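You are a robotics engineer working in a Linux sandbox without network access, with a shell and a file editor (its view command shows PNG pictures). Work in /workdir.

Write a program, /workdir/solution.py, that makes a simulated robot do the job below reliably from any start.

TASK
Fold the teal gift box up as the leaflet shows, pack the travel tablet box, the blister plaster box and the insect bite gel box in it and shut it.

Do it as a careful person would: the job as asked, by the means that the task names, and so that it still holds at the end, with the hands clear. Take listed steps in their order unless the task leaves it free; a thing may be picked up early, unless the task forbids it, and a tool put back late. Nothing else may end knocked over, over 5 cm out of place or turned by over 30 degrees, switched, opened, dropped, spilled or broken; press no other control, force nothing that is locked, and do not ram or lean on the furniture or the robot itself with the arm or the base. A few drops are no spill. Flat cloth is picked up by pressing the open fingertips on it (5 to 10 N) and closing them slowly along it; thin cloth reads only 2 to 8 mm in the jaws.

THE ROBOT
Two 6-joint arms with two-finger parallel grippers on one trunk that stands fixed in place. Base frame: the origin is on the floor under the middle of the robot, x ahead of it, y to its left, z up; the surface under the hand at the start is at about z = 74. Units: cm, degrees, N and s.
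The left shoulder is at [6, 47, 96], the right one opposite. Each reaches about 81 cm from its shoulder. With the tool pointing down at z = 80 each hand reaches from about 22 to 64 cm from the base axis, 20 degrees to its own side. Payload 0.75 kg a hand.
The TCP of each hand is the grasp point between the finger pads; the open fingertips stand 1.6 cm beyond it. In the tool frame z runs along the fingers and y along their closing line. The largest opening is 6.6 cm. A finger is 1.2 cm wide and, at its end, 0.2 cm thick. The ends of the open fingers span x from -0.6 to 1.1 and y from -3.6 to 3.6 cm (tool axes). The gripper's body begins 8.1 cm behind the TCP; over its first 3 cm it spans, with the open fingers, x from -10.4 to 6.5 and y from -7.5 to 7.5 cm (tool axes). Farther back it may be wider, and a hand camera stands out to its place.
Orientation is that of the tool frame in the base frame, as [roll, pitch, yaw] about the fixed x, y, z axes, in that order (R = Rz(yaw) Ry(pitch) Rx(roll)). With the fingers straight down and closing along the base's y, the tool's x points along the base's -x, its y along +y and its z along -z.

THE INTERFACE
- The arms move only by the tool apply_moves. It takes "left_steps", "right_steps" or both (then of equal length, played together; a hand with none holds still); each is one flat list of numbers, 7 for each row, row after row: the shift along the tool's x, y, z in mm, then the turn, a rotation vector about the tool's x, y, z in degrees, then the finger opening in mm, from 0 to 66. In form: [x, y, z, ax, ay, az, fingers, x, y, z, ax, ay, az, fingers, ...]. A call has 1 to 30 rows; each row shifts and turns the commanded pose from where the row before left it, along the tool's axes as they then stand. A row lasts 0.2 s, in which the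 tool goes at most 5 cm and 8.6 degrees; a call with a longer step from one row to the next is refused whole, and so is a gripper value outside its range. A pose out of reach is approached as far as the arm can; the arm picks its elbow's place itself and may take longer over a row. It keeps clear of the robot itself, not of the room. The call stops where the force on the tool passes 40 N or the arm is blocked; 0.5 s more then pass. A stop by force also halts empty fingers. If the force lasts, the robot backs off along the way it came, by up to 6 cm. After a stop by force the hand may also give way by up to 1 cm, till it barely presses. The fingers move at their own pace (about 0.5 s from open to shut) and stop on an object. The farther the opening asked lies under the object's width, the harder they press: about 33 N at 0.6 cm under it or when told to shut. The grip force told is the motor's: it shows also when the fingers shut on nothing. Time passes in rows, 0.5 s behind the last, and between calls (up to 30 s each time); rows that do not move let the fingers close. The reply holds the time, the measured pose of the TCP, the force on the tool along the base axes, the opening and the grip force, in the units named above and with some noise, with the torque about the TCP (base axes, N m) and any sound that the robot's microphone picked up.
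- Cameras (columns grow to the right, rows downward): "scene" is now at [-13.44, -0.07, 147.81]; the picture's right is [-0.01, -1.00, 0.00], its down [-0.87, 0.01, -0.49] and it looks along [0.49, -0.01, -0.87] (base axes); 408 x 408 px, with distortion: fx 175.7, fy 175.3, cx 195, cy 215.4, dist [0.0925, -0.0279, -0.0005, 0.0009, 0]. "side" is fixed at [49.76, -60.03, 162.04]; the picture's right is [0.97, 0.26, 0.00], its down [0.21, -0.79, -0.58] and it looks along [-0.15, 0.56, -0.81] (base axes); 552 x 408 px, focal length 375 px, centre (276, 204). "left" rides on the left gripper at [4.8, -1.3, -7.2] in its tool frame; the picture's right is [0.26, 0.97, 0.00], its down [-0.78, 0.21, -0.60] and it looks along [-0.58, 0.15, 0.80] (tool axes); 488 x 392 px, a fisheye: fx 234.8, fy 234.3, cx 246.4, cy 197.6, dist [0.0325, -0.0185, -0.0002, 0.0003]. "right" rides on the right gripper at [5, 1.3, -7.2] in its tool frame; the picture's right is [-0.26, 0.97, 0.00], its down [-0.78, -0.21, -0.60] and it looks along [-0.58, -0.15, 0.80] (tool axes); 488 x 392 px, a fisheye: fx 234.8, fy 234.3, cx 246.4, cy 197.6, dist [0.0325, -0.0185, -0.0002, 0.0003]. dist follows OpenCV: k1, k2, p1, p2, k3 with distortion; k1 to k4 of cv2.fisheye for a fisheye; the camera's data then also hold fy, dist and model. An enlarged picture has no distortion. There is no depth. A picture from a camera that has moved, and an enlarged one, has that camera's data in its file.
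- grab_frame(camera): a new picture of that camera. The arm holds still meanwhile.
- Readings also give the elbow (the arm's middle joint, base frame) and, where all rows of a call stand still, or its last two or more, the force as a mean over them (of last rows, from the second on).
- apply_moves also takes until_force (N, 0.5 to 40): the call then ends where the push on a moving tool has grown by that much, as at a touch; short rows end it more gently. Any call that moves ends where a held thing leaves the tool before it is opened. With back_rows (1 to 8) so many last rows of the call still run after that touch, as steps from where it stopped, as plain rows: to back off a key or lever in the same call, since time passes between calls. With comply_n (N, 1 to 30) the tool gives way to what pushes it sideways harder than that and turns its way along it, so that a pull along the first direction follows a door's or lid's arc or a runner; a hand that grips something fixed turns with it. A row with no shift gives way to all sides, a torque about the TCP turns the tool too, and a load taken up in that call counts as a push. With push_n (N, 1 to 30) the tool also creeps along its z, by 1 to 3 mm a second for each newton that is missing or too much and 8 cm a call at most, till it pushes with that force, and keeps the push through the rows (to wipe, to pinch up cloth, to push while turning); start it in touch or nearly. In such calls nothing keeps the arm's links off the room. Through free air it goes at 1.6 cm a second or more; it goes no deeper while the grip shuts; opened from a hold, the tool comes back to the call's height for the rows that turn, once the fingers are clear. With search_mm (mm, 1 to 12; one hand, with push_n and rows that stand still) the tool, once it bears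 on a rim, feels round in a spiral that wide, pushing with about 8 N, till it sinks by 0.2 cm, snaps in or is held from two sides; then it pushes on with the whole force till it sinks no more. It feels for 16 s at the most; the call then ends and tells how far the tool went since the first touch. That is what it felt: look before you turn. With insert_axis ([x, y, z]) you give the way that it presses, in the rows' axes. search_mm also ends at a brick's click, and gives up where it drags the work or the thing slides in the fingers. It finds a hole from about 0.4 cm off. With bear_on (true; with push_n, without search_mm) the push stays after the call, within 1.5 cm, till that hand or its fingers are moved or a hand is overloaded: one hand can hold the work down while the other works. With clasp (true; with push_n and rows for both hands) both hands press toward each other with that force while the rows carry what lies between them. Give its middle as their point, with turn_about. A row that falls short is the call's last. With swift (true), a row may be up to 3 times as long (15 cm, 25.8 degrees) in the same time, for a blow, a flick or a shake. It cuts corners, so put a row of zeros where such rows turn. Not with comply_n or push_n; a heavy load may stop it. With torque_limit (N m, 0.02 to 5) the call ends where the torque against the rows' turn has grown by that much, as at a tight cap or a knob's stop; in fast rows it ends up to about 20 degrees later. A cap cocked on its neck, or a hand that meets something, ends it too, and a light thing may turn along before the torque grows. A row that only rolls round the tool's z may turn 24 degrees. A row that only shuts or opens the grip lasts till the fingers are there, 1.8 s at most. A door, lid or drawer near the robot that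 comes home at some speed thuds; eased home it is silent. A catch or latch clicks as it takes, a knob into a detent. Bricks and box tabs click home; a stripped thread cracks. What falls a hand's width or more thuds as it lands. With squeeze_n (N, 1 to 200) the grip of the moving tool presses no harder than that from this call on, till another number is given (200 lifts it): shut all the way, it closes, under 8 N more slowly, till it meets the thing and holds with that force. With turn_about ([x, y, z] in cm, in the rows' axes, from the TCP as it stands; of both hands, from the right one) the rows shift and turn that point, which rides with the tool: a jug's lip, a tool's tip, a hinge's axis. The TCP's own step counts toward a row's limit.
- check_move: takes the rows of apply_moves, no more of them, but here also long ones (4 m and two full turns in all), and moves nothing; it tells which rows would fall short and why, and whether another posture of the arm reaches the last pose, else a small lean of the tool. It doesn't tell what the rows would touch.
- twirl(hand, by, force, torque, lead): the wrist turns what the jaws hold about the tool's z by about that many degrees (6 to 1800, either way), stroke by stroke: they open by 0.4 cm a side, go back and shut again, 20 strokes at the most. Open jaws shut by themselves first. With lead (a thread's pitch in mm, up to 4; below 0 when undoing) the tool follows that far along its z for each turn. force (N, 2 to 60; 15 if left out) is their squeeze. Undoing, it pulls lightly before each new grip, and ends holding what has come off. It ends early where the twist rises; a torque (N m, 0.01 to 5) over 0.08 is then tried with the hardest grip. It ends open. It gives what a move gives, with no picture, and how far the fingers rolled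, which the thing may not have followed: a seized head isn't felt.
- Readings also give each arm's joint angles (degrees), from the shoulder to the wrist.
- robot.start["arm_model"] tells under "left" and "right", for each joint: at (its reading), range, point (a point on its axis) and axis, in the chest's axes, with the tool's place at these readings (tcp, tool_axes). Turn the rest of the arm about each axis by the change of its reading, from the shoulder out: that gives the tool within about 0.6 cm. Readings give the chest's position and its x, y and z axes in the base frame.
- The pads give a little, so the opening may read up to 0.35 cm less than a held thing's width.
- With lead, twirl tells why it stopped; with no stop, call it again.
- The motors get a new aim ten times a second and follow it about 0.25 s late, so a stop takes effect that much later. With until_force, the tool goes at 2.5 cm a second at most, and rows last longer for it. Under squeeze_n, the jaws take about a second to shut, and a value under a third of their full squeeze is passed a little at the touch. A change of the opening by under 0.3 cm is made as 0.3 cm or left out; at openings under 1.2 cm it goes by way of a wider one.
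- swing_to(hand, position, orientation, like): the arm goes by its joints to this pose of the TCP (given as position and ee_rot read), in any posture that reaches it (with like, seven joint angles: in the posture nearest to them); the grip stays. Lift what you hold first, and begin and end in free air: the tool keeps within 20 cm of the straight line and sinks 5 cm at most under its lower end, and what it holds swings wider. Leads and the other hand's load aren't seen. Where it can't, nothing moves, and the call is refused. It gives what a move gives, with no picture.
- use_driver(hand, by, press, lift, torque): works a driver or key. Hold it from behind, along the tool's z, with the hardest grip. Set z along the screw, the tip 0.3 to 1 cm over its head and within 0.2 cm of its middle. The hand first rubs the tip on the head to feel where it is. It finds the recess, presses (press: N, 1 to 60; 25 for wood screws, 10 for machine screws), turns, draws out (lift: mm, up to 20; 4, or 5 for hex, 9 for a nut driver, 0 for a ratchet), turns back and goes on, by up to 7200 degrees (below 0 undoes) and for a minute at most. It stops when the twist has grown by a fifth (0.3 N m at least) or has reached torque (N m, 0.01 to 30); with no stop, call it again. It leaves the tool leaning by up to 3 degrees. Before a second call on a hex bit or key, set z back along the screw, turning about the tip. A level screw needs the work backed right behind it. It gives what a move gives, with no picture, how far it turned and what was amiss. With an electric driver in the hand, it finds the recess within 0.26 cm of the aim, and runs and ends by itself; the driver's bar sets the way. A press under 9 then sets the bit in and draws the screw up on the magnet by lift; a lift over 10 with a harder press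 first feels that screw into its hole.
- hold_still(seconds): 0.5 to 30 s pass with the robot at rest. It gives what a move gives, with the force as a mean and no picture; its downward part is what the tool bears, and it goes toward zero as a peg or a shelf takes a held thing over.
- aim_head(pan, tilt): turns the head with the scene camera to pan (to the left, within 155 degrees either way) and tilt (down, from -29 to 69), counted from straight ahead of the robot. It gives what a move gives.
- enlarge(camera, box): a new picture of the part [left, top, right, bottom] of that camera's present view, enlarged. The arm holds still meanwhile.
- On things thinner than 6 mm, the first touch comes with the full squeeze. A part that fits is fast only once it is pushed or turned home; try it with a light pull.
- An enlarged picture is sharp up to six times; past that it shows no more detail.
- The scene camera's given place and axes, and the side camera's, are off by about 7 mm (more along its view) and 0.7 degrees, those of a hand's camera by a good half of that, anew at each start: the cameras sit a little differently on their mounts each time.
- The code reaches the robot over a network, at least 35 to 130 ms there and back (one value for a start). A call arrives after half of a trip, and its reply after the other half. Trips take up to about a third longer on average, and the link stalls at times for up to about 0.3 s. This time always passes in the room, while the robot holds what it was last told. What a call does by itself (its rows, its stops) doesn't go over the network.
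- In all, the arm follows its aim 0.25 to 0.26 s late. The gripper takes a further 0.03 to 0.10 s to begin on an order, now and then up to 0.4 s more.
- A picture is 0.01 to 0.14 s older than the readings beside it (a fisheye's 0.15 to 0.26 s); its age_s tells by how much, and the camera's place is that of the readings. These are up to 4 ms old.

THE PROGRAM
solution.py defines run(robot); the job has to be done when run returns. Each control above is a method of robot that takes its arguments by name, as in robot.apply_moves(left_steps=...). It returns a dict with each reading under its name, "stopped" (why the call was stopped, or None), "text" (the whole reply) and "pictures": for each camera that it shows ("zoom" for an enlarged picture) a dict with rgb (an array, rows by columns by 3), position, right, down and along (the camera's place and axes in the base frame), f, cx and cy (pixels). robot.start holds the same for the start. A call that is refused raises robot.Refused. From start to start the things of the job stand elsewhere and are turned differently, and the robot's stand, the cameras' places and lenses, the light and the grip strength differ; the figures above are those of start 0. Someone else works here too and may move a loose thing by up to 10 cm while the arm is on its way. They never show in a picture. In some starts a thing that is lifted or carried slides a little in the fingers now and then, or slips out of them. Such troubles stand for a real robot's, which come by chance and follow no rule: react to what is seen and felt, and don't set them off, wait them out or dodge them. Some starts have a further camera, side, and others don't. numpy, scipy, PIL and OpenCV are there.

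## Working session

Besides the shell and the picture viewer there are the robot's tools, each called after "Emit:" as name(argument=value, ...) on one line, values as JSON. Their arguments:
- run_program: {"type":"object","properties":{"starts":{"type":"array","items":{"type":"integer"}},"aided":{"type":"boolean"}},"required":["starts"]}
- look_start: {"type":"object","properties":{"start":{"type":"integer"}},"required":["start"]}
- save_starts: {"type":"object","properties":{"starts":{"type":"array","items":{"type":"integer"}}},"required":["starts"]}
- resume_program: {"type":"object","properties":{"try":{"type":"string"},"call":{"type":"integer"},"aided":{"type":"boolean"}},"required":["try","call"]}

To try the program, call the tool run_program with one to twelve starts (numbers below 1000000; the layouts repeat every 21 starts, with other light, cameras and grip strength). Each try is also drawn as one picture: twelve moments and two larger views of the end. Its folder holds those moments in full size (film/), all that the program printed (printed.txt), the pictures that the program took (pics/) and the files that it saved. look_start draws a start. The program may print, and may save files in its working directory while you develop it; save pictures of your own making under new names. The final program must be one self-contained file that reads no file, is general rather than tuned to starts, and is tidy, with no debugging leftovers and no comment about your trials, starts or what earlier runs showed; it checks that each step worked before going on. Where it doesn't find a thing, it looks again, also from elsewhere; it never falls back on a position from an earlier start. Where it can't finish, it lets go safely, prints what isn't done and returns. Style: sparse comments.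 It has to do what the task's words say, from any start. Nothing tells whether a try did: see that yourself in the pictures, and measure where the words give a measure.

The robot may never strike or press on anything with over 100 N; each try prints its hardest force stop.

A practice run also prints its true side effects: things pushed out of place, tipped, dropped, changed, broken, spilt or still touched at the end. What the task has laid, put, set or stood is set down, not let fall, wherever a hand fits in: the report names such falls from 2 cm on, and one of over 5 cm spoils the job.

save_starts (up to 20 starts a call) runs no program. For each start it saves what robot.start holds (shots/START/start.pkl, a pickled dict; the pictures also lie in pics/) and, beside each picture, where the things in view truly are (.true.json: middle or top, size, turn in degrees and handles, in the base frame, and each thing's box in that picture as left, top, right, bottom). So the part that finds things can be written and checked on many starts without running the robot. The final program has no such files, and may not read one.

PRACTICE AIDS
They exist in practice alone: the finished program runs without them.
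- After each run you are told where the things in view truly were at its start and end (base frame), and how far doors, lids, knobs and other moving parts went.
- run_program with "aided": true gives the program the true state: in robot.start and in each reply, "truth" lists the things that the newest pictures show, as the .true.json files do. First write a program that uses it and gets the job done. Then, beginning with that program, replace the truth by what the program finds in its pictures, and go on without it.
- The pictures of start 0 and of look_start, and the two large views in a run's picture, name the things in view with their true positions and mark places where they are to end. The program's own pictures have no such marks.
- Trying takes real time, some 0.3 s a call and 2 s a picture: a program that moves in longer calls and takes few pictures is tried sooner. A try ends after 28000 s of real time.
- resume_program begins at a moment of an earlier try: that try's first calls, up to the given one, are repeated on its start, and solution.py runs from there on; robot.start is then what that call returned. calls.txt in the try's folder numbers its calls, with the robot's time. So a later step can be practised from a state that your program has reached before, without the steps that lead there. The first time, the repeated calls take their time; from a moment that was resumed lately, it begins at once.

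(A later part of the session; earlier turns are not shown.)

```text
truly, parts that move: teal gift box right lid wing turns from 90 (shut) to 0 (open) degrees: 0 at the start, 0 to 172 on the way, 94.5 at the end; teal gift box right back ear turns from 90 (shut) to 0 (open) degrees: 0 at the start, -74.2 to 169.8 on the way, 89.5 at the end; teal gift box inner wall turns from 90 (shut) to 0 (open) degrees: 0 at the start, -0.1 to 109.2 on the way, 88.6 at the end; teal gift box lid turns from 90 (shut) to 0 (open) degrees: 0 at the start, -4.5 to 92.7 on the way, 92.7 at the end; teal gift box wall top turns from 90 (shut) to 0 (open) degrees: -0 at the start, -0 to 97.8 on the way, 90.6 at the end; teal gift box lid flap turns from 90 (shut) to 0 (open) degrees: 0 at the start, -26.1 to 100.5 on the way, 86.9 at the end; teal gift box right front ear turns from 90 (shut) to 0 (open) degrees: -0 at the start, -74.3 to 165.5 on the way, 89.6 at the end; teal gift box back wall turns from 90 (shut) to 0 (open) degrees: -0 at the start, -0 to 90.6 on the way, 87.2 at the end
The gift box is folded, packed and shut.

start 8416: the program ran to its end; ended at 1137 s after 577 calls; force stops 0; side effects: none; picture: runs/109_start8416/film.png
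truly, at the start (base frame, cm): teal gift box middle [45.5, -2.2, 74.1], turned -179.0 degrees; travel tablet box middle [44.4, 32.6, 74.9], turned -141.0 degrees; teal gift box inside top [45.5, -2.3, 74.3], turned -179.0 degrees; blister plaster box middle [69.4, 16.2, 74.8], turned -66.0 degrees; insect bite gel box middle [60.0, -39.3, 75.0], turned -90.0 degrees; teal gift box right front ear middle [34.3, 7.9, 74.1], turned to -0.0 degrees (shut 90.0, open 0.0); teal gift box right back ear middle [34.6, -12.4, 74.1], turned to 0.0 degrees (shut 90.0, open 0.0); teal gift box inner wall middle [45.2, 13.3, 74.1], turned to 0.0 degrees (shut 90.0, open 0.0); teal gift box wall top middle [45.3, 10.6, 74.1], turned to -0.0 degrees (shut 90.0, open 0.0); teal gift box right lid wing middle [35.8, -22.3, 74.1], turned to 0.0 degrees (shut 90.0, open 0.0); teal gift box front wall middle [45.3, 7.9, 74.1], turned to -0.0 degrees (shut 90.0, open 0.0); teal gift box right side middle [34.4, -2.4, 74.1], turned to -0.0 degrees (shut 90.0, open 0.0); teal gift box back wall middle [45.7, -12.2, 74.1], turned to -0.0 degrees (shut 90.0, open 0.0); teal gift box lid middle [45.8, -21.8, 74.1], turned to 0.0 degrees (shut 90.0, open 0.0); teal gift box lid flap middle [46.0, -30.9, 74.1], turned to 0.0 degrees (shut 90.0, open 0.0); teal gift box left front ear middle [56.4, 8.3, 74.1], turned to -0.0 degrees (shut 90.0, open 0.0)
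truly, at the end (base frame, cm): teal gift box middle [43.8, 4.0, 74.1], turned 177.0 degrees; travel tablet box middle [38.7, 3.6, 75.2], turned 85.0 degrees; teal gift box inside top [43.8, 3.9, 74.3], turned 177.0 degrees; blister plaster box middle [47.9, 3.3, 75.1], turned -94.0 degrees; insect bite gel box middle [43.2, 3.9, 75.3], turned -94.0 degrees; face cream pot middle [52.7, 71.7, 110.9], turned -81.0 degrees; teal gift box wall top middle [44.2, 11.4, 78.9], turned to 91.4 degrees (shut 90.0, open 0.0); teal gift box right front ear middle [38.5, 11.7, 76.6], turned to 89.6 degrees (shut 90.0, open 0.0); teal gift box front wall middle [44.2, 11.7, 76.6], turned to 89.4 degrees (shut 90.0, open 0.0); teal gift box inner wall middle [44.2, 11.0, 76.6], turned to 87.8 degrees (shut 90.0, open 0.0); teal gift box lid flap middle [44.2, 10.6, 77.0], turned to 86.8 degrees (shut 90.0, open 0.0); teal gift box left front ear middle [49.9, 11.1, 76.6], turned to 89.6 degrees (shut 90.0, open 0.0); teal gift box right side middle [35.2, 4.5, 76.6], turned to 89.4 degrees (shut 90.0, open 0.0); teal gift box right lid wing middle [35.7, 4.1, 77.1], turned to 93.5 degrees (shut 90.0, open 0.0); teal gift box lid middle [43.8, 3.3, 78.9], turned to 92.7 degrees (shut 90.0, open 0.0)
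truly, parts that move: teal gift box right front ear turns from 90 (shut) to 0 (open) degrees: -0 at the start, -41.1 to 172 on the way, 89.6 at the end; teal gift box right back ear turns from 90 (shut) to 0 (open) degrees: 0 at the start, -41 to 161.6 on the way, 89.4 at the end; teal gift box inner wall turns from 90 (shut) to 0 (open) degrees: 0 at the start, 0 to 109.9 on the way, 87.8 at the end; teal gift box wall top turns from 90 (shut) to 0 (open) degrees: -0 at the start, -0 to 98.1 on the way, 91.4 at the end; teal gift box right lid wing turns from 90 (shut) to 0 (open) degrees: 0 at the start, 0 to 172 on the way, 93.5 at the end; teal gift box front wall turns from 90 (shut) to 0 (open) degrees: -0 at the start, -0.1 to 90.5 on the way, 89.4 at the end; teal gift box right side turns from 90 (shut) to 0 (open) degrees: -0 at the start, -0.1 to 150.3 on the way, 89.4 at the end; teal gift box back wall turns from 90 (shut) to 0 (open) degrees: -0 at the start, -0 to 90.6 on the way, 87.1 at the end
The gift box is folded, packed and shut.

start 8420: the program ran to its end; ended at 1154 s after 593 calls; force stops 0; side effects: none; picture: runs/109_start8420/film.png
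truly, at the start (base frame, cm): teal gift box middle [47.6, -3.1, 74.1], turned 179.0 degrees; travel tablet box middle [42.4, 22.7, 74.9], turned 59.0 degrees; teal gift box inside top [47.6, -3.3, 74.3], turned 179.0 degrees; blister plaster box middle [53.1, 29.0, 74.8], turned -9.0 degrees; insect bite gel box middle [59.3, -40.8, 75.0], turned 72.0 degrees; teal gift box right back ear middle [36.4, -13.0, 74.1], turned to 0.0 degrees (shut 90.0, open 0.0); teal gift box right lid wing middle [37.3, -22.9, 74.1], turned to 0.0 degrees (shut 90.0, open 0.0); teal gift box back wall middle [47.5, -13.2, 74.1], turned to -0.0 degrees (shut 90.0, open 0.0); teal gift box right front ear middle [36.7, 7.3, 74.1], turned to -0.0 degrees (shut 90.0, open 0.0); teal gift box inner wall middle [47.9, 12.4, 74.1], turned to 0.0 degrees (shut 90.0, open 0.0); teal gift box wall top middle [47.8, 9.7, 74.1], turned to -0.0 degrees (shut 90.0, open 0.0); teal gift box lid middle [47.3, -22.7, 74.1], turned to 0.0 degrees (shut 90.0, open 0.0); teal gift box right side middle [36.6, -2.9, 74.1], turned to 0.0 degrees (shut 90.0, open 0.0); teal gift box front wall middle [47.8, 7.0, 74.1], turned to -0.0 degrees (shut 90.0, open 0.0); teal gift box lid flap middle [47.2, -31.8, 74.1], turned to 0.0 degrees (shut 90.0, open 0.0); teal gift box left back ear middle [58.5, -13.3, 74.1], turned to 0.0 degrees (shut 90.0, open 0.0)
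truly, at the end (base frame, cm): teal gift box middle [43.4, 3.2, 74.1], turned 176.0 degrees; travel tablet box middle [38.8, 3.1, 75.2], turned 84.0 degrees; teal gift box inside top [43.4, 3.0, 74.3], turned 176.0 degrees; blister plaster box middle [47.7, 1.9, 75.1], turned -96.0 degrees; insect bite gel box middle [43.2, 3.1, 75.3], turned 85.0 degrees; face cream pot middle [52.7, 71.7, 110.9], turned -81.0 degrees; teal gift box wall top middle [44.0, 10.5, 79.0], turned to 90.3 degrees (shut 90.0, open 0.0); teal gift box right front ear middle [38.3, 10.9, 76.6], turned to 89.6 degrees (shut 90.0, open 0.0); teal gift box front wall middle [44.0, 10.8, 76.6], turned to 89.4 degrees (shut 90.0, open 0.0); teal gift box inner wall middle [44.0, 10.1, 76.6], turned to 88.9 degrees (shut 90.0, open 0.0); teal gift box lid flap middle [44.0, 9.7, 77.0], turned to 86.9 degrees (shut 90.0, open 0.0); teal gift box left front ear middle [49.7, 10.0, 76.6], turned to 89.6 degrees (shut 90.0, open 0.0); teal gift box right side middle [34.8, 3.8, 76.6], turned to 89.2 degrees (shut 90.0, open 0.0); teal gift box right lid wing middle [35.4, 3.4, 77.1], turned to 94.3 degrees (shut 90.0, open 0.0); teal gift box back wall middle [42.8, -4.6, 76.6], turned to 87.4 degrees (shut 90.0, open 0.0); teal gift box right back ear middle [36.9, -3.7, 76.6], turned to 89.4 degrees (shut 90.0, open 0.0)
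truly, parts that move: teal gift box right back ear turns from 90 (shut) to 0 (open) degrees: 0 at the start, -31.8 to 165.5 on the way, 89.4 at the end; teal gift box right lid wing turns from 90 (shut) to 0 (open) degrees: 0 at the start, 0 to 172 on the way, 94.3 at the end; teal gift box back wall turns from 90 (shut) to 0 (open) degrees: -0 at the start, -0 to 90.5 on the way, 87.4 at the end; teal gift box right front ear turns from 90 (shut) to 0 (open) degrees: -0 at the start, -31.8 to 171.4 on the way, 89.6 at the end; teal gift box inner wall turns from 90 (shut) to 0 (open) degrees: 0 at the start, 0 to 109.7 on the way, 88.9 at the end; teal gift box wall top turns from 90 (shut) to 0 (open) degrees: -0 at the start, -0.1 to 97.5 on the way, 90.3 at the end; teal gift box lid turns from 90 (shut) to 0 (open) degrees: 0 at the start, -10.8 to 92.7 on the way, 92.7 at the end; teal gift box right side turns from 90 (shut) to 0 (open) degrees: 0 at the start, 0 to 147.9 on the way, 89.2 at the end
The gift box is folded, packed and shut.

start 8410: the program ran to its end; ended at 1156 s after 578 calls; force stops 0; side effects: none; picture: runs/109_start8410/film.png
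truly, at the start (base frame, cm): teal gift box middle [48.0, -17.0, 74.1], turned -4.0 degrees; travel tablet box middle [30.6, 6.5, 74.9], turned -72.0 degrees; teal gift box inside top [48.0, -16.9, 74.3], turned -4.0 degrees; blister plaster box middle [54.8, 25.5, 74.8], turned -36.0 degrees; insect bite gel box middle [42.1, -48.4, 75.0], turned -82.0 degrees; teal gift box left lid wing middle [39.3, 3.5, 74.1], turned to 0.0 degrees (shut 90.0, open 0.0); teal gift box left back ear middle [37.7, -6.3, 74.1], turned to 0.0 degrees (shut 90.0, open 0.0); teal gift box inner wall middle [47.0, -32.5, 74.1], turned to 0.0 degrees (shut 90.0, open 0.0); teal gift box wall top middle [47.2, -29.8, 74.1], turned to -0.0 degrees (shut 90.0, open 0.0); teal gift box lid middle [49.3, 2.5, 74.1], turned to 0.0 degrees (shut 90.0, open 0.0); teal gift box front wall middle [47.3, -27.1, 74.1], turned to -0.0 degrees (shut 90.0, open 0.0); teal gift box lid flap middle [49.9, 11.6, 74.1], turned to 0.0 degrees (shut 90.0, open 0.0); teal gift box left front ear middle [36.3, -26.5, 74.1], turned to -0.0 degrees (shut 90.0, open 0.0); teal gift box back wall middle [48.7, -7.0, 74.1], turned to -0.0 degrees (shut 90.0, open 0.0); teal gift box right front ear middle [58.4, -28.0, 74.1], turned to -0.0 degrees (shut 90.0, open 0.0); teal gift box left side middle [37.0, -16.3, 74.1], turned to 0.0 degrees (shut 90.0, open 0.0)
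truly, at the end (base frame, cm): teal gift box middle [42.1, -3.1, 74.1], turned 1.0 degrees; travel tablet box middle [36.9, -3.2, 75.2], turned -89.0 degrees; teal gift box inside top [42.1, -2.9, 74.3], turned 1.0 degrees; blister plaster box middle [46.4, -2.6, 75.1], turned -88.0 degrees; insect bite gel box middle [41.6, -2.0, 75.3], turned 92.0 degrees; face cream pot middle [42.7, 76.7, 110.9], turned -81.0 degrees; teal gift box wall top middle [42.3, -10.4, 79.0], turned to 89.7 degrees (shut 90.0, open 0.0); teal gift box left front ear middle [36.5, -10.5, 76.6], turned to 89.6 degrees (shut 90.0, open 0.0); teal gift box front wall middle [42.3, -10.8, 76.6], turned to 89.4 degrees (shut 90.0, open 0.0); teal gift box inner wall middle [42.2, -10.0, 76.6], turned to 89.5 degrees (shut 90.0, open 0.0); teal gift box lid flap middle [42.2, -9.6, 77.0], turned to 86.9 degrees (shut 90.0, open 0.0); teal gift box back wall middle [41.9, 4.7, 76.6], turned to 87.4 degrees (shut 90.0, open 0.0); teal gift box left back ear middle [36.0, 4.1, 76.6], turned to 89.4 degrees (shut 90.0, open 0.0)
truly, parts that move: teal gift box left lid wing turns from 90 (shut) to 0 (open) degrees: 0 at the start, 0 to 172 on the way, 95.3 at the end; teal gift box left back ear turns from 90 (shut) to 0 (open) degrees: 0 at the start, -28.3 to 163.9 on the way, 89.4 at the end; teal gift box inner wall turns from 90 (shut) to 0 (open) degrees: 0 at the start, -0.1 to 109.6 on the way, 89.5 at the end; teal gift box wall top turns from 90 (shut) to 0 (open) degrees: -0 at the start, -0 to 97.2 on the way, 89.7 at the end; teal gift box lid turns from 90 (shut) to 0 (open) degrees: 0 at the start, -7.3 to 92.7 on the way, 92.7 at the end; teal gift box front wall turns from 90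 (shut) to 0 (open) degrees: -0 at the start, -0.1 to 90.5 on the way, 89.4 at the end; teal gift box lid flap turns from 90 (shut) to 0 (open) degrees: 0 at the start, -24.6 to 103.8 on the way, 86.9 at the end; teal gift box left front ear turns from 90 (shut) to 0 (open) degrees: -0 at the start, -28.4 to 172 on the way, 89.6 at the end
The gift box is folded, packed and shut.

start 8400: the program ran to its end; ended at 1141 s after 584 calls; force stops 0; side effects: none; picture: runs/109_start8400/film.png
truly, at the start (base frame, cm): teal gift box middle [38.7, 1.0, 74.1], turned 152.0 degrees; travel tablet box middle [56.6, 23.7, 74.9], turned -24.0 degrees; teal gift box inside top [38.7, 0.9, 74.3], turned 152.0 degrees; blister plaster box middle [52.3, 39.0, 74.8], turned 78.0 degrees; insect bite gel box middle [39.5, -39.9, 75.0], turned -15.0 degrees; teal gift box back wall middle [34.1, -7.9, 74.1], turned to -0.0 degrees (shut 90.0, open 0.0); teal gift box lid middle [29.6, -16.3, 74.1], turned to -0.0 degrees (shut 90.0, open 0.0); teal gift box left back ear middle [43.9, -13.0, 74.1], turned to 0.0 degrees (shut 90.0, open 0.0); teal gift box right back ear middle [24.3, -2.7, 74.1], turned to 0.0 degrees (shut 90.0, open 0.0); teal gift box left lid wing middle [38.3, -21.3, 74.1], turned to 0.0 degrees (shut 90.0, open 0.0); teal gift box right lid wing middle [20.6, -11.9, 74.1], turned to 0.0 degrees (shut 90.0, open 0.0); teal gift box left side middle [48.5, -4.1, 74.1], turned to 0.0 degrees (shut 90.0, open 0.0); teal gift box right side middle [28.9, 6.2, 74.1], turned to 0.0 degrees (shut 90.0, open 0.0); teal gift box lid flap middle [25.4, -24.4, 74.1], turned to 0.0 degrees (shut 90.0, open 0.0); teal gift box front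 wall middle [43.4, 9.9, 74.1], turned to -0.0 degrees (shut 90.0, open 0.0); teal gift box right front ear middle [33.7, 15.2, 74.1], turned to -0.0 degrees (shut 90.0, open 0.0)
truly, at the end (base frame, cm): teal gift box middle [41.4, 2.8, 74.1], turned 177.0 degrees; travel tablet box middle [36.6, 2.5, 75.2], turned -94.0 degrees; teal gift box inside top [41.4, 2.6, 74.3], turned 177.0 degrees; blister plaster box middle [46.1, 2.0, 75.1], turned -93.0 degrees; insect bite gel box middle [41.2, 2.5, 75.3], turned 87.0 degrees; teal gift box wall top middle [41.8, 10.1, 79.0], turned to 90.0 degrees (shut 90.0, open 0.0); teal gift box front wall middle [41.8, 10.5, 76.6], turned to 89.4 degrees (shut 90.0, open 0.0); teal gift box inner wall middle [41.8, 9.8, 76.6], turned to 89.2 degrees (shut 90.0, open 0.0); teal gift box lid flap middle [41.7, 9.3, 77.0], turned to 87.0 degrees (shut 90.0, open 0.0); teal gift box left front ear middle [47.5, 9.9, 76.5], turned to 89.6 degrees (shut 90.0, open 0.0); face cream pot middle [42.7, 81.7, 110.9], turned -81.0 degrees; zinc capsule box middle [41.9, -84.1, 111.0], turned -90.0 degrees; teal gift box back wall middle [41.1, -5.0, 76.6], turned to 87.4 degrees (shut 90.0, open 0.0); camomile tea box middle [42.5, -84.5, 84.0], turned -90.0 degrees; teal gift box right back ear middle [35.1, -4.2, 76.5], turned to 89.4 degrees (shut 90.0, open 0.0); teal gift box left back ear middle [47.0, -4.8, 76.5], turned to 89.4 degrees (shut 90.0, open 0.0)
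truly, parts that move: teal gift box back wall turns from 90 (shut) to 0 (open) degrees: -0 at the start, -0 to 90.6 on the way, 87.4 at the end; teal gift box lid turns from 90 (shut) to 0 (open) degrees: -0 at the start, -9.3 to 92.6 on the way, 92.6 at the end; teal gift box left back ear turns from 90 (shut) to 0 (open) degrees: 0 at the start, -65.7 to 164.6 on the way, 89.4 at the end; teal gift box right back ear turns from 90 (shut) to 0 (open) degrees: 0 at the start, -71.4 to 170.7 on the way, 89.4 at the end; teal gift box left lid wing turns from 90 (shut) to 0 (open) degrees: 0 at the start, 0 to 172 on the way, 93.9 at the end; teal gift box right lid wing turns from 90 (shut) to 0 (open) degrees: 0 at the start, -0.2 to 172 on the way, 93.8 at the end; teal gift box left side turns from 90 (shut) to 0 (open) degrees: 0 at the start, 0 to 159.1 on the way, 90.5 at the end; teal gift box right side turns from 90 (shut) to 0 (open) degrees: 0 at the start, 0 to 158.9 on the way, 90 at the end
The gift box is folded, packed and shut.

start 8402: the program ran to its end; ended at 1127 s after 561 calls; force stops 0; side effects: none; picture: runs/109_start8402/film.png
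truly, at the start (base frame, cm): teal gift box middle [46.1, -2.9, 74.1], turned -172.0 degrees; travel tablet box middle [46.4, 24.7, 74.9], turned -97.0 degrees; teal gift box inside top [46.1, -3.1, 74.3], turned -172.0 degrees; blister plaster box middle [56.5, 35.1, 74.8], turned 12.0 degrees; insect bite gel box middle [62.9, -39.7, 75.0], turned 103.0 degrees; teal gift box right front ear middle [33.7, 5.7, 74.1], turned to -0.0 degrees (shut 90.0, open 0.0); teal gift box inner wall middle [43.9, 12.4, 74.1], turned to 0.0 degrees (shut 90.0, open 0.0); teal gift box wall top middle [44.3, 9.8, 74.1], turned to -0.0 degrees (shut 90.0, open 0.0); teal gift box front wall middle [44.7, 7.1, 74.1], turned to -0.0 degrees (shut 90.0, open 0.0); teal gift box right side middle [35.1, -4.4, 74.1], turned to 0.0 degrees (shut 90.0, open 0.0); teal gift box right back ear middle [36.5, -14.4, 74.1], turned to 0.0 degrees (shut 90.0, open 0.0); teal gift box left front ear middle [55.6, 8.8, 74.1], turned to -0.0 degrees (shut 90.0, open 0.0); teal gift box right lid wing middle [38.9, -24.0, 74.1], turned to 0.0 degrees (shut 90.0, open 0.0); teal gift box back wall middle [47.4, -12.9, 74.1], turned to -0.0 degrees (shut 90.0, open 0.0); teal gift box left side middle [57.0, -1.4, 74.1], turned to 0.0 degrees (shut 90.0, open 0.0); teal gift box lid middle [48.8, -22.4, 74.1], turned to 0.0 degrees (shut 90.0, open 0.0)
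truly, at the end (base frame, cm): teal gift box middle [41.8, 2.5, 74.1], turned 177.0 degrees; travel tablet box middle [37.0, 2.1, 75.2], turned -95.0 degrees; teal gift box inside top [41.8, 2.3, 74.3], turned 177.0 degrees; blister plaster box middle [46.3, 1.4, 75.1], turned -93.0 degrees; insect bite gel box middle [41.7, 2.3, 75.3], turned -94.0 degrees; face cream pot middle [47.7, 76.7, 110.9], turned -81.0 degrees; teal gift box wall top middle [42.1, 9.8, 78.9], turned to 91.0 degrees (shut 90.0, open 0.0); teal gift box right front ear middle [36.4, 10.1, 76.6], turned to 89.6 degrees (shut 90.0, open 0.0); teal gift box front wall middle [42.2, 10.1, 76.6], turned to 89.4 degrees (shut 90.0, open 0.0); teal gift box inner wall middle [42.1, 9.4, 76.6], turned to 88.2 degrees (shut 90.0, open 0.0); teal gift box lid flap middle [42.1, 9.0, 77.0], turned to 86.9 degrees (shut 90.0, open 0.0); teal gift box left front ear middle [47.8, 9.5, 76.5], turned to 89.6 degrees (shut 90.0, open 0.0); teal gift box back wall middle [41.4, -5.3, 76.6], turned to 87.4 degrees (shut 90.0, open 0.0); teal gift box right back ear middle [35.4, -4.6, 76.6], turned to 89.4 degrees (shut 90.0, open 0.0); teal gift box left back ear middle [47.3, -5.2, 76.5], turned to 89.5 degrees (shut 90.0, open 0.0)
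truly, parts that move: teal gift box right front ear turns from 90 (shut) to 0 (open) degrees: -0 at the start, -38.2 to 165 on the way, 89.6 at the end; teal gift box inner wall turns from 90 (shut) to 0 (open) degrees: 0 at the start, 0 to 109 on the way, 88.2 at the end; teal gift box wall top turns from 90 (shut) to 0 (open) degrees: -0 at the start, -0.1 to 97.6 on the way, 91 at the end; teal gift box front wall turns from 90 (shut) to 0 (open) degrees: -0 at the start, -0.1 to 90.5 on the way, 89.4 at the end; teal gift box right side turns from 90 (shut) to 0 (open) degrees: 0 at the start, 0 to 149.5 on the way, 89.4 at the end; teal gift box right back ear turns from 90 (shut) to 0 (open) degrees: 0 at the start, -38.1 to 164.2 on the way, 89.4 at the end; teal gift box left front ear turns from 90 (shut) to 0 (open) degrees: -0 at the start, -72 to 166 on the way, 89.6 at the end; teal gift box right lid wing turns from 90 (shut) to 0 (open) degrees: 0 at the start, 0 to 172 on the way, 94.1 at the end
The gift box is folded, packed and shut.

start 8406: the program ran to its end; ended at 1251 s after 614 calls; force stops 0; side effects: none; picture: runs/109_start8406/film.png
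truly, at the start (base frame, cm): teal gift box middle [38.4, 3.2, 74.1], turned 169.0 degrees; travel tablet box middle [64.1, 24.3, 74.9], turned 79.0 degrees; teal gift box inside top [38.4, 3.0, 74.3], turned 169.0 degrees; blister plaster box middle [49.1, 29.3, 74.8], turned 139.0 degrees; insect bite gel box middle [41.0, -32.7, 75.0], turned -138.0 degrees; teal gift box lid middle [34.6, -16.0, 74.1], turned to -0.0 degrees (shut 90.0, open 0.0); teal gift box back wall middle [36.4, -6.7, 74.1], turned to -0.0 degrees (shut 90.0, open 0.0); teal gift box right lid wing middle [24.7, -14.4, 74.1], turned to 0.0 degrees (shut 90.0, open 0.0); teal gift box right back ear middle [25.6, -4.5, 74.1], turned to 0.0 degrees (shut 90.0, open 0.0); teal gift box right front ear middle [29.6, 15.4, 74.1], turned to -0.0 degrees (shut 90.0, open 0.0); teal gift box left lid wing middle [44.4, -18.3, 74.1], turned to 0.0 degrees (shut 90.0, open 0.0); teal gift box lid flap middle [32.8, -25.0, 74.1], turned to 0.0 degrees (shut 90.0, open 0.0); teal gift box left back ear middle [47.3, -8.8, 74.1], turned to 0.0 degrees (shut 90.0, open 0.0); teal gift box wall top middle [40.9, 15.8, 74.1], turned to -0.0 degrees (shut 90.0, open 0.0); teal gift box inner wall middle [41.4, 18.4, 74.1], turned to 0.0 degrees (shut 90.0, open 0.0); teal gift box front wall middle [40.4, 13.1, 74.1], turned to -0.0 degrees (shut 90.0, open 0.0)
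truly, at the end (base frame, cm): teal gift box middle [41.3, 3.8, 74.1], turned 177.0 degrees; travel tablet box middle [36.1, 3.8, 75.2], turned 86.0 degrees; teal gift box inside top [41.3, 3.6, 74.3], turned 177.0 degrees; blister plaster box middle [45.7, 3.4, 75.1], turned 89.0 degrees; insect bite gel box middle [40.8, 3.5, 75.3], turned -93.0 degrees; teal gift box wall top middle [41.6, 11.2, 78.9], turned to 91.1 degrees (shut 90.0, open 0.0); teal gift box front wall middle [41.6, 11.5, 76.6], turned to 89.4 degrees (shut 90.0, open 0.0); teal gift box inner wall middle [41.6, 10.8, 76.6], turned to 88.1 degrees (shut 90.0, open 0.0); teal gift box lid flap middle [41.6, 10.3, 77.0], turned to 86.9 degrees (shut 90.0, open 0.0); teal gift box left front ear middle [47.3, 10.9, 76.6], turned to 89.6 degrees (shut 90.0, open 0.0); zinc capsule box middle [41.9, -84.1, 111.0], turned -90.0 degrees; camomile tea box middle [42.5, -84.5, 84.0], turned -90.0 degrees; teal gift box back wall middle [40.9, -4.0, 76.6], turned to 87.4 degrees (shut 90.0, open 0.0); teal gift box right side middle [32.7, 4.2, 76.6], turned to 91.5 degrees (shut 90.0, open 0.0); teal gift box lid middle [41.2, 3.1, 78.9], turned to 92.7 degrees (shut 90.0, open 0.0); teal gift box right lid wing middle [33.2, 3.8, 77.1], turned to 94.3 degrees (shut 90.0, open 0.0)
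truly, parts that move: teal gift box lid turns from 90 (shut) to 0 (open) degrees: -0 at the start, -7.3 to 92.7 on the way, 92.7 at the end; teal gift box back wall turns from 90 (shut) to 0 (open) degrees: -0 at the start, -0 to 90.6 on the way, 87.4 at the end; teal gift box right lid wing turns from 90 (shut) to 0 (open) degrees: 0 at the start, 0 to 172 on the way, 94.3 at the end; teal gift box right back ear turns from 90 (shut) to 0 (open) degrees: 0 at the start, -73.8 to 168.1 on the way, 89.5 at the end; teal gift box right front ear turns from 90 (shut) to 0 (open) degrees: -0 at the start, -73.9 to 164.5 on the way, 89.6 at the end; teal gift box left lid wing turns from 90 (shut) to 0 (open) degrees: 0 at the start, -0.2 to 172 on the way, 94.1 at the end; teal gift box lid flap turns from 90 (shut) to 0 (open) degrees: 0 at the start, -26.6 to 104.9 on the way, 86.9 at the end; teal gift box left back ear turns from 90 (shut) to 0 (open) degrees: 0 at the start, -66 to 166 on the way, 89.4 at the end
The gift box is folded, packed and shut.

start 8409: the program ran to its end; ended at 1133 s after 584 calls; force stops 0; side effects: none; picture: runs/109_start8409/film.png
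truly, at the start (base frame, cm): teal gift box middle [44.6, -1.8, 74.1], turned 170.0 degrees; travel tablet box middle [43.4, 26.3, 74.9], turned 157.0 degrees; teal gift box inside top [44.6, -2.0, 74.3], turned 170.0 degrees; blister plaster box middle [58.4, 19.7, 74.8], turned 138.0 degrees; insect bite gel box middle [65.8, -37.4, 75.0], turned -162.0 degrees; teal gift box right front ear middle [35.6, 10.2, 74.1], turned to -0.0 degrees (shut 90.0, open 0.0); teal gift box right side middle [33.7, 0.2, 74.1], turned to 0.0 degrees (shut 90.0, open 0.0); teal gift box wall top middle [46.9, 10.8, 74.1], turned to -0.0 degrees (shut 90.0, open 0.0); teal gift box front wall middle [46.4, 8.1, 74.1], turned to -0.0 degrees (shut 90.0, open 0.0); teal gift box inner wall middle [47.4, 13.4, 74.1], turned to 0.0 degrees (shut 90.0, open 0.0); teal gift box right back ear middle [31.9, -9.7, 74.1], turned to 0.0 degrees (shut 90.0, open 0.0); teal gift box right lid wing middle [31.2, -19.6, 74.1], turned to 0.0 degrees (shut 90.0, open 0.0); teal gift box back wall middle [42.8, -11.7, 74.1], turned to -0.0 degrees (shut 90.0, open 0.0); teal gift box lid middle [41.1, -21.1, 74.1], turned to -0.0 degrees (shut 90.0, open 0.0); teal gift box lid flap middle [39.4, -30.1, 74.1], turned to 0.0 degrees (shut 90.0, open 0.0); teal gift box left front ear middle [57.3, 6.3, 74.1], turned to -0.0 degrees (shut 90.0, open 0.0)
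truly, at the end (base frame, cm): teal gift box middle [41.8, 2.9, 74.1], turned 177.0 degrees; travel tablet box middle [37.0, 3.1, 75.2], turned 85.0 degrees; teal gift box inside top [41.8, 2.7, 74.3], turned 177.0 degrees; blister plaster box middle [45.9, 1.2, 75.1], turned 86.0 degrees; insect bite gel box middle [41.5, 2.6, 75.3], turned -94.0 degrees; face cream pot middle [47.7, 66.7, 110.9], turned -81.0 degrees; teal gift box wall top middle [42.2, 10.3, 78.9], turned to 90.7 degrees (shut 90.0, open 0.0); teal gift box right front ear middle [36.4, 10.5, 76.6], turned to 89.6 degrees (shut 90.0, open 0.0); teal gift box front wall middle [42.2, 10.6, 76.6], turned to 89.4 degrees (shut 90.0, open 0.0); teal gift box inner wall middle [42.1, 9.9, 76.6], turned to 88.5 degrees (shut 90.0, open 0.0); teal gift box lid flap middle [42.1, 9.4, 77.0], turned to 86.9 degrees (shut 90.0, open 0.0); teal gift box left front ear middle [47.9, 9.9, 76.6], turned to 89.6 degrees (shut 90.0, open 0.0); teal gift box right side middle [33.1, 3.4, 76.6], turned to 89.9 degrees (shut 90.0, open 0.0); teal gift box right lid wing middle [33.7, 2.9, 77.1], turned to 94.5 degrees (shut 90.0, open 0.0); teal gift box lid middle [41.7, 2.2, 78.9], turned to 92.6 degrees (shut 90.0, open 0.0); teal gift box back wall middle [41.4, -4.8, 76.6], turned to 87.4 degrees (shut 90.0, open 0.0)
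truly, parts that move: teal gift box right front ear turns from 90 (shut) to 0 (open) degrees: -0 at the start, -68.7 to 158.8 on the way, 89.6 at the end; teal gift box right side turns from 90 (shut) to 0 (open) degrees: 0 at the start, 0 to 158.4 on the way, 89.9 at the end; teal gift box wall top turns from 90 (shut) to 0 (open) degrees: -0 at the start, -0.1 to 97.4 on the way, 90.7 at the end; teal gift box front wall turns from 90 (shut) to 0 (open) degrees: -0 at the start, -0.1 to 90.5 on the way, 89.4 at the end; teal gift box inner wall turns from 90 (shut) to 0 (open) degrees: 0 at the start, -0.1 to 108.7 on the way, 88.5 at the end; teal gift box right back ear turns from 90 (shut) to 0 (open) degrees: 0 at the start, -68.7 to 170.2 on the way, 89.4 at the end; teal gift box right lid wing turns from 90 (shut) to 0 (open) degrees: 0 at the start, 0 to 172 on the way, 94.5 at the end; teal gift box back wall turns from 90 (shut) to 0 (open) degrees: -0 at the start, -0 to 90.6 on the way, 87.4 at the end
The gift box is folded, packed and shut.

start 8412: the program ran to its end; ended at 1142 s after 585 calls; force stops 0; side effects: none; picture: runs/109_start8412/film.png
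truly, at the start (base frame, cm): teal gift box middle [37.6, 12.8, 74.1], turned 167.0 degrees; travel tablet box middle [56.5, 27.7, 74.9], turned -34.0 degrees; teal gift box inside top [37.6, 12.6, 74.3], turned 167.0 degrees; blister plaster box middle [43.4, 50.9, 74.8], turned 146.0 degrees; insect bite gel box middle [50.2, -21.5, 75.0], turned 165.0 degrees; teal gift box inner wall middle [41.1, 27.9, 74.1], turned to 0.0 degrees (shut 90.0, open 0.0); teal gift box wall top middle [40.5, 25.3, 74.1], turned to -0.0 degrees (shut 90.0, open 0.0); teal gift box front wall middle [39.9, 22.6, 74.1], turned to -0.0 degrees (shut 90.0, open 0.0); teal gift box right front ear middle [29.2, 25.3, 74.1], turned to -0.0 degrees (shut 90.0, open 0.0); teal gift box lid middle [33.2, -6.3, 74.1], turned to -0.0 degrees (shut 90.0, open 0.0); teal gift box right lid wing middle [23.4, -4.4, 74.1], turned to 0.0 degrees (shut 90.0, open 0.0); teal gift box back wall middle [35.4, 3.0, 74.1], turned to -0.0 degrees (shut 90.0, open 0.0); teal gift box lid flap middle [31.2, -15.2, 74.1], turned to 0.0 degrees (shut 90.0, open 0.0); teal gift box right back ear middle [24.6, 5.5, 74.1], turned to 0.0 degrees (shut 90.0, open 0.0); teal gift box left front ear middle [50.7, 20.3, 74.1], turned to -0.0 degrees (shut 90.0, open 0.0); teal gift box left lid wing middle [43.0, -8.9, 74.1], turned to 0.0 degrees (shut 90.0, open 0.0)
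truly, at the end (base frame, cm): teal gift box middle [41.6, 2.8, 74.1], turned 176.0 degrees; travel tablet box middle [36.9, 3.0, 75.2], turned -96.0 degrees; teal gift box inside top [41.6, 2.6, 74.3], turned 176.0 degrees; blister plaster box middle [46.2, 1.7, 75.1], turned 86.0 degrees; insect bite gel box middle [41.5, 3.1, 75.3], turned -95.0 degrees; camomile tea box middle [42.5, -74.5, 84.0], turned -90.0 degrees; camomile tea box middle [49.8, -74.5, 84.0], turned -90.0 degrees; teal gift box wall top middle [42.1, 10.1, 78.9], turned to 91.1 degrees (shut 90.0, open 0.0); teal gift box right front ear middle [36.4, 10.5, 76.6], turned to 89.6 degrees (shut 90.0, open 0.0); teal gift box front wall middle [42.2, 10.4, 76.6], turned to 89.4 degrees (shut 90.0, open 0.0); teal gift box inner wall middle [42.1, 9.7, 76.6], turned to 88.1 degrees (shut 90.0, open 0.0); teal gift box lid flap middle [42.1, 9.3, 77.0], turned to 86.9 degrees (shut 90.0, open 0.0); teal gift box left front ear middle [47.9, 9.7, 76.6], turned to 89.6 degrees (shut 90.0, open 0.0); teal gift box back wall middle [41.1, -5.0, 76.6], turned to 87.4 degrees (shut 90.0, open 0.0); teal gift box right back ear middle [35.2, -4.2, 76.5], turned to 89.4 degrees (shut 90.0, open 0.0); teal gift box left back ear middle [47.1, -5.0, 76.6], turned to 89.4 degrees (shut 90.0, open 0.0)
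truly, parts that move: teal gift box inner wall turns from 90 (shut) to 0 (open) degrees: 0 at the start, 0 to 110.2 on the way, 88.1 at the end; teal gift box wall top turns from 90 (shut) to 0 (open) degrees: -0 at the start, -0 to 97.9 on the way, 91.1 at the end; teal gift box front wall turns from 90 (shut) to 0 (open) degrees: -0 at the start, -0.1 to 90.5 on the way, 89.4 at the end; teal gift box right front ear turns from 90 (shut) to 0 (open) degrees: -0 at the start, -75.3 to 161.1 on the way, 89.6 at the end; teal gift box lid turns from 90 (shut) to 0 (open) degrees: -0 at the start, -0.1 to 92.7 on the way, 92.7 at the end; teal gift box right lid wing turns from 90 (shut) to 0 (open) degrees: 0 at the start, 0 to 172 on the way, 93.6 at the end; teal gift box back wall turns from 90 (shut) to 0 (open) degrees: -0 at the start, -0 to 90.6 on the way, 87.4 at the end; teal gift box lid flap turns from 90 (shut) to 0 (open) degrees: 0 at the start, -28.2 to 104.5 on the way, 86.9 at the end
The gift box is folded, packed and shut.

start 8419: the program ran to its end; ended at 1123 s after 567 calls; force stops 0; side effects: none; picture: runs/109_start8419/film.png
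truly, at the start (base frame, cm): teal gift box middle [39.5, 0.3, 74.1], turned -151.0 degrees; travel tablet box middle [40.7, 24.6, 74.9], turned -54.0 degrees; teal gift box inside top [39.6, 0.1, 74.3], turned -151.0 degrees; blister plaster box middle [55.4, 32.5, 74.8], turned 143.0 degrees; insect bite gel box middle [51.2, -42.7, 75.0], turned -169.0 degrees; teal gift box right back ear middle [34.8, -13.9, 74.1], turned to 0.0 degrees (shut 90.0, open 0.0); teal gift box right side middle [29.9, -5.1, 74.1], turned to 0.0 degrees (shut 90.0, open 0.0); teal gift box inner wall middle [31.9, 13.8, 74.1], turned to 0.0 degrees (shut 90.0, open 0.0); teal gift box back wall middle [44.5, -8.5, 74.1], turned to -0.0 degrees (shut 90.0, open 0.0); teal gift box left front ear middle [44.1, 14.6, 74.1], turned to -0.0 degrees (shut 90.0, open 0.0); teal gift box wall top middle [33.2, 11.5, 74.1], turned to -0.0 degrees (shut 90.0, open 0.0); teal gift box front wall middle [34.6, 9.1, 74.1], turned to -0.0 degrees (shut 90.0, open 0.0); teal gift box right lid wing middle [40.6, -22.0, 74.1], turned to 0.0 degrees (shut 90.0, open 0.0); teal gift box lid middle [49.2, -16.8, 74.1], turned to 0.0 degrees (shut 90.0, open 0.0); teal gift box right front ear middle [24.9, 3.8, 74.1], turned to -0.0 degrees (shut 90.0, open 0.0); teal gift box left side middle [49.2, 5.7, 74.1], turned to 0.0 degrees (shut 90.0, open 0.0)
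truly, at the end (base frame, cm): teal gift box middle [42.0, 2.4, 74.1], turned 179.0 degrees; travel tablet box middle [37.2, 1.4, 75.2], turned -92.0 degrees; teal gift box inside top [42.0, 2.2, 74.3], turned 179.0 degrees; blister plaster box middle [46.6, 1.5, 75.1], turned 90.0 degrees; insect bite gel box middle [41.9, 2.0, 75.3], turned -92.0 degrees; teal gift box wall top middle [42.1, 9.7, 78.9], turned to 93.6 degrees (shut 90.0, open 0.0); teal gift box right front ear middle [36.4, 9.8, 76.6], turned to 89.6 degrees (shut 90.0, open 0.0); teal gift box front wall middle [42.1, 10.0, 76.6], turned to 89.4 degrees (shut 90.0, open 0.0); teal gift box inner wall middle [42.1, 9.3, 76.5], turned to 85.6 degrees (shut 90.0, open 0.0); teal gift box lid flap middle [42.1, 8.9, 76.9], turned to 86.7 degrees (shut 90.0, open 0.0); teal gift box left front ear middle [47.8, 9.6, 76.5], turned to 89.6 degrees (shut 90.0, open 0.0); zinc capsule box middle [41.9, -84.1, 111.0], turned -90.0 degrees; camomile tea box middle [42.5, -84.5, 84.0], turned -90.0 degrees; teal gift box back wall middle [41.9, -5.4, 76.6], turned to 87.4 degrees (shut 90.0, open 0.0); teal gift box right back ear middle [35.9, -4.9, 76.5], turned to 89.4 degrees (shut 90.0, open 0.0)
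truly, parts that move: teal gift box right back ear turns from 90 (shut) to 0 (open) degrees: 0 at the start, -71.1 to 166.8 on the way, 89.4 at the end; teal gift box right side turns from 90 (shut) to 0 (open) degrees: 0 at the start, 0 to 158.9 on the way, 89.9 at the end; teal gift box inner wall turns from 90 (shut) to 0 (open) degrees: 0 at the start, 0 to 109.9 on the way, 85.6 at the end; teal gift box back wall turns from 90 (shut) to 0 (open) degrees: -0 at the start, -0 to 90.6 on the way, 87.4 at the end; teal gift box left front ear turns from 90 (shut) to 0 (open) degrees: -0 at the start, -71.6 to 164.1 on the way, 89.6 at the end; teal gift box wall top turns from 90 (shut) to 0 (open) degrees: -0 at the start, -0.4 to 98.2 on the way, 93.6 at the end; teal gift box front wall turns from 90 (shut) to 0 (open) degrees: -0 at the start, -0.1 to 90.5 on the way, 89.4 at the end; teal gift box right lid wing turns from 90 (shut) to 0 (open) degrees: 0 at the start, 0 to 172 on the way, 93.6 at the end
Trouble in moving the travel tablet box aside: the travel tablet box is not in the jaws
The gift box is folded, packed and shut.
```

```bash
cd /workdir && ls && cmp solution.py release_108.py && echo same && wc -l solution.py && python3 dev/lint.py; grep -n "open(\|pickle\|truth\|imwrite\|\.save(" solution.py | head; grep -c "#" solution.py; ls runs | tail -15
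```

```text
b.sh
dev
dev_bak_047
dev_bak_057
dev_bak_066
dev_bak_070
dev_bak_072
dev_bak_073
dev_bak_074
dev_bak_079
dev_bak_081
dev_bak_090
dev_bak_095
dev_bak_103
dev_bak_105
dev_bak_108
lg.sh
m.png
m4205.png
m5092.png
pics
release.py
release_082.py
release_095.py
release_097.py
release_103.py
release_105.py
release_108.py
runs
shots
solution.py
start0
v
same
1966 solution.py
undefined set()
attr never read set()
self attr undefined set()
longest 127
11
107_start6315
107_start6316
107_start6317
109_start8400
109_start8402
109_start8404
109_start8406
109_start8407
109_start8409
109_start8410
109_start8412
109_start8415
109_start8416
109_start8419
109_start8420
```

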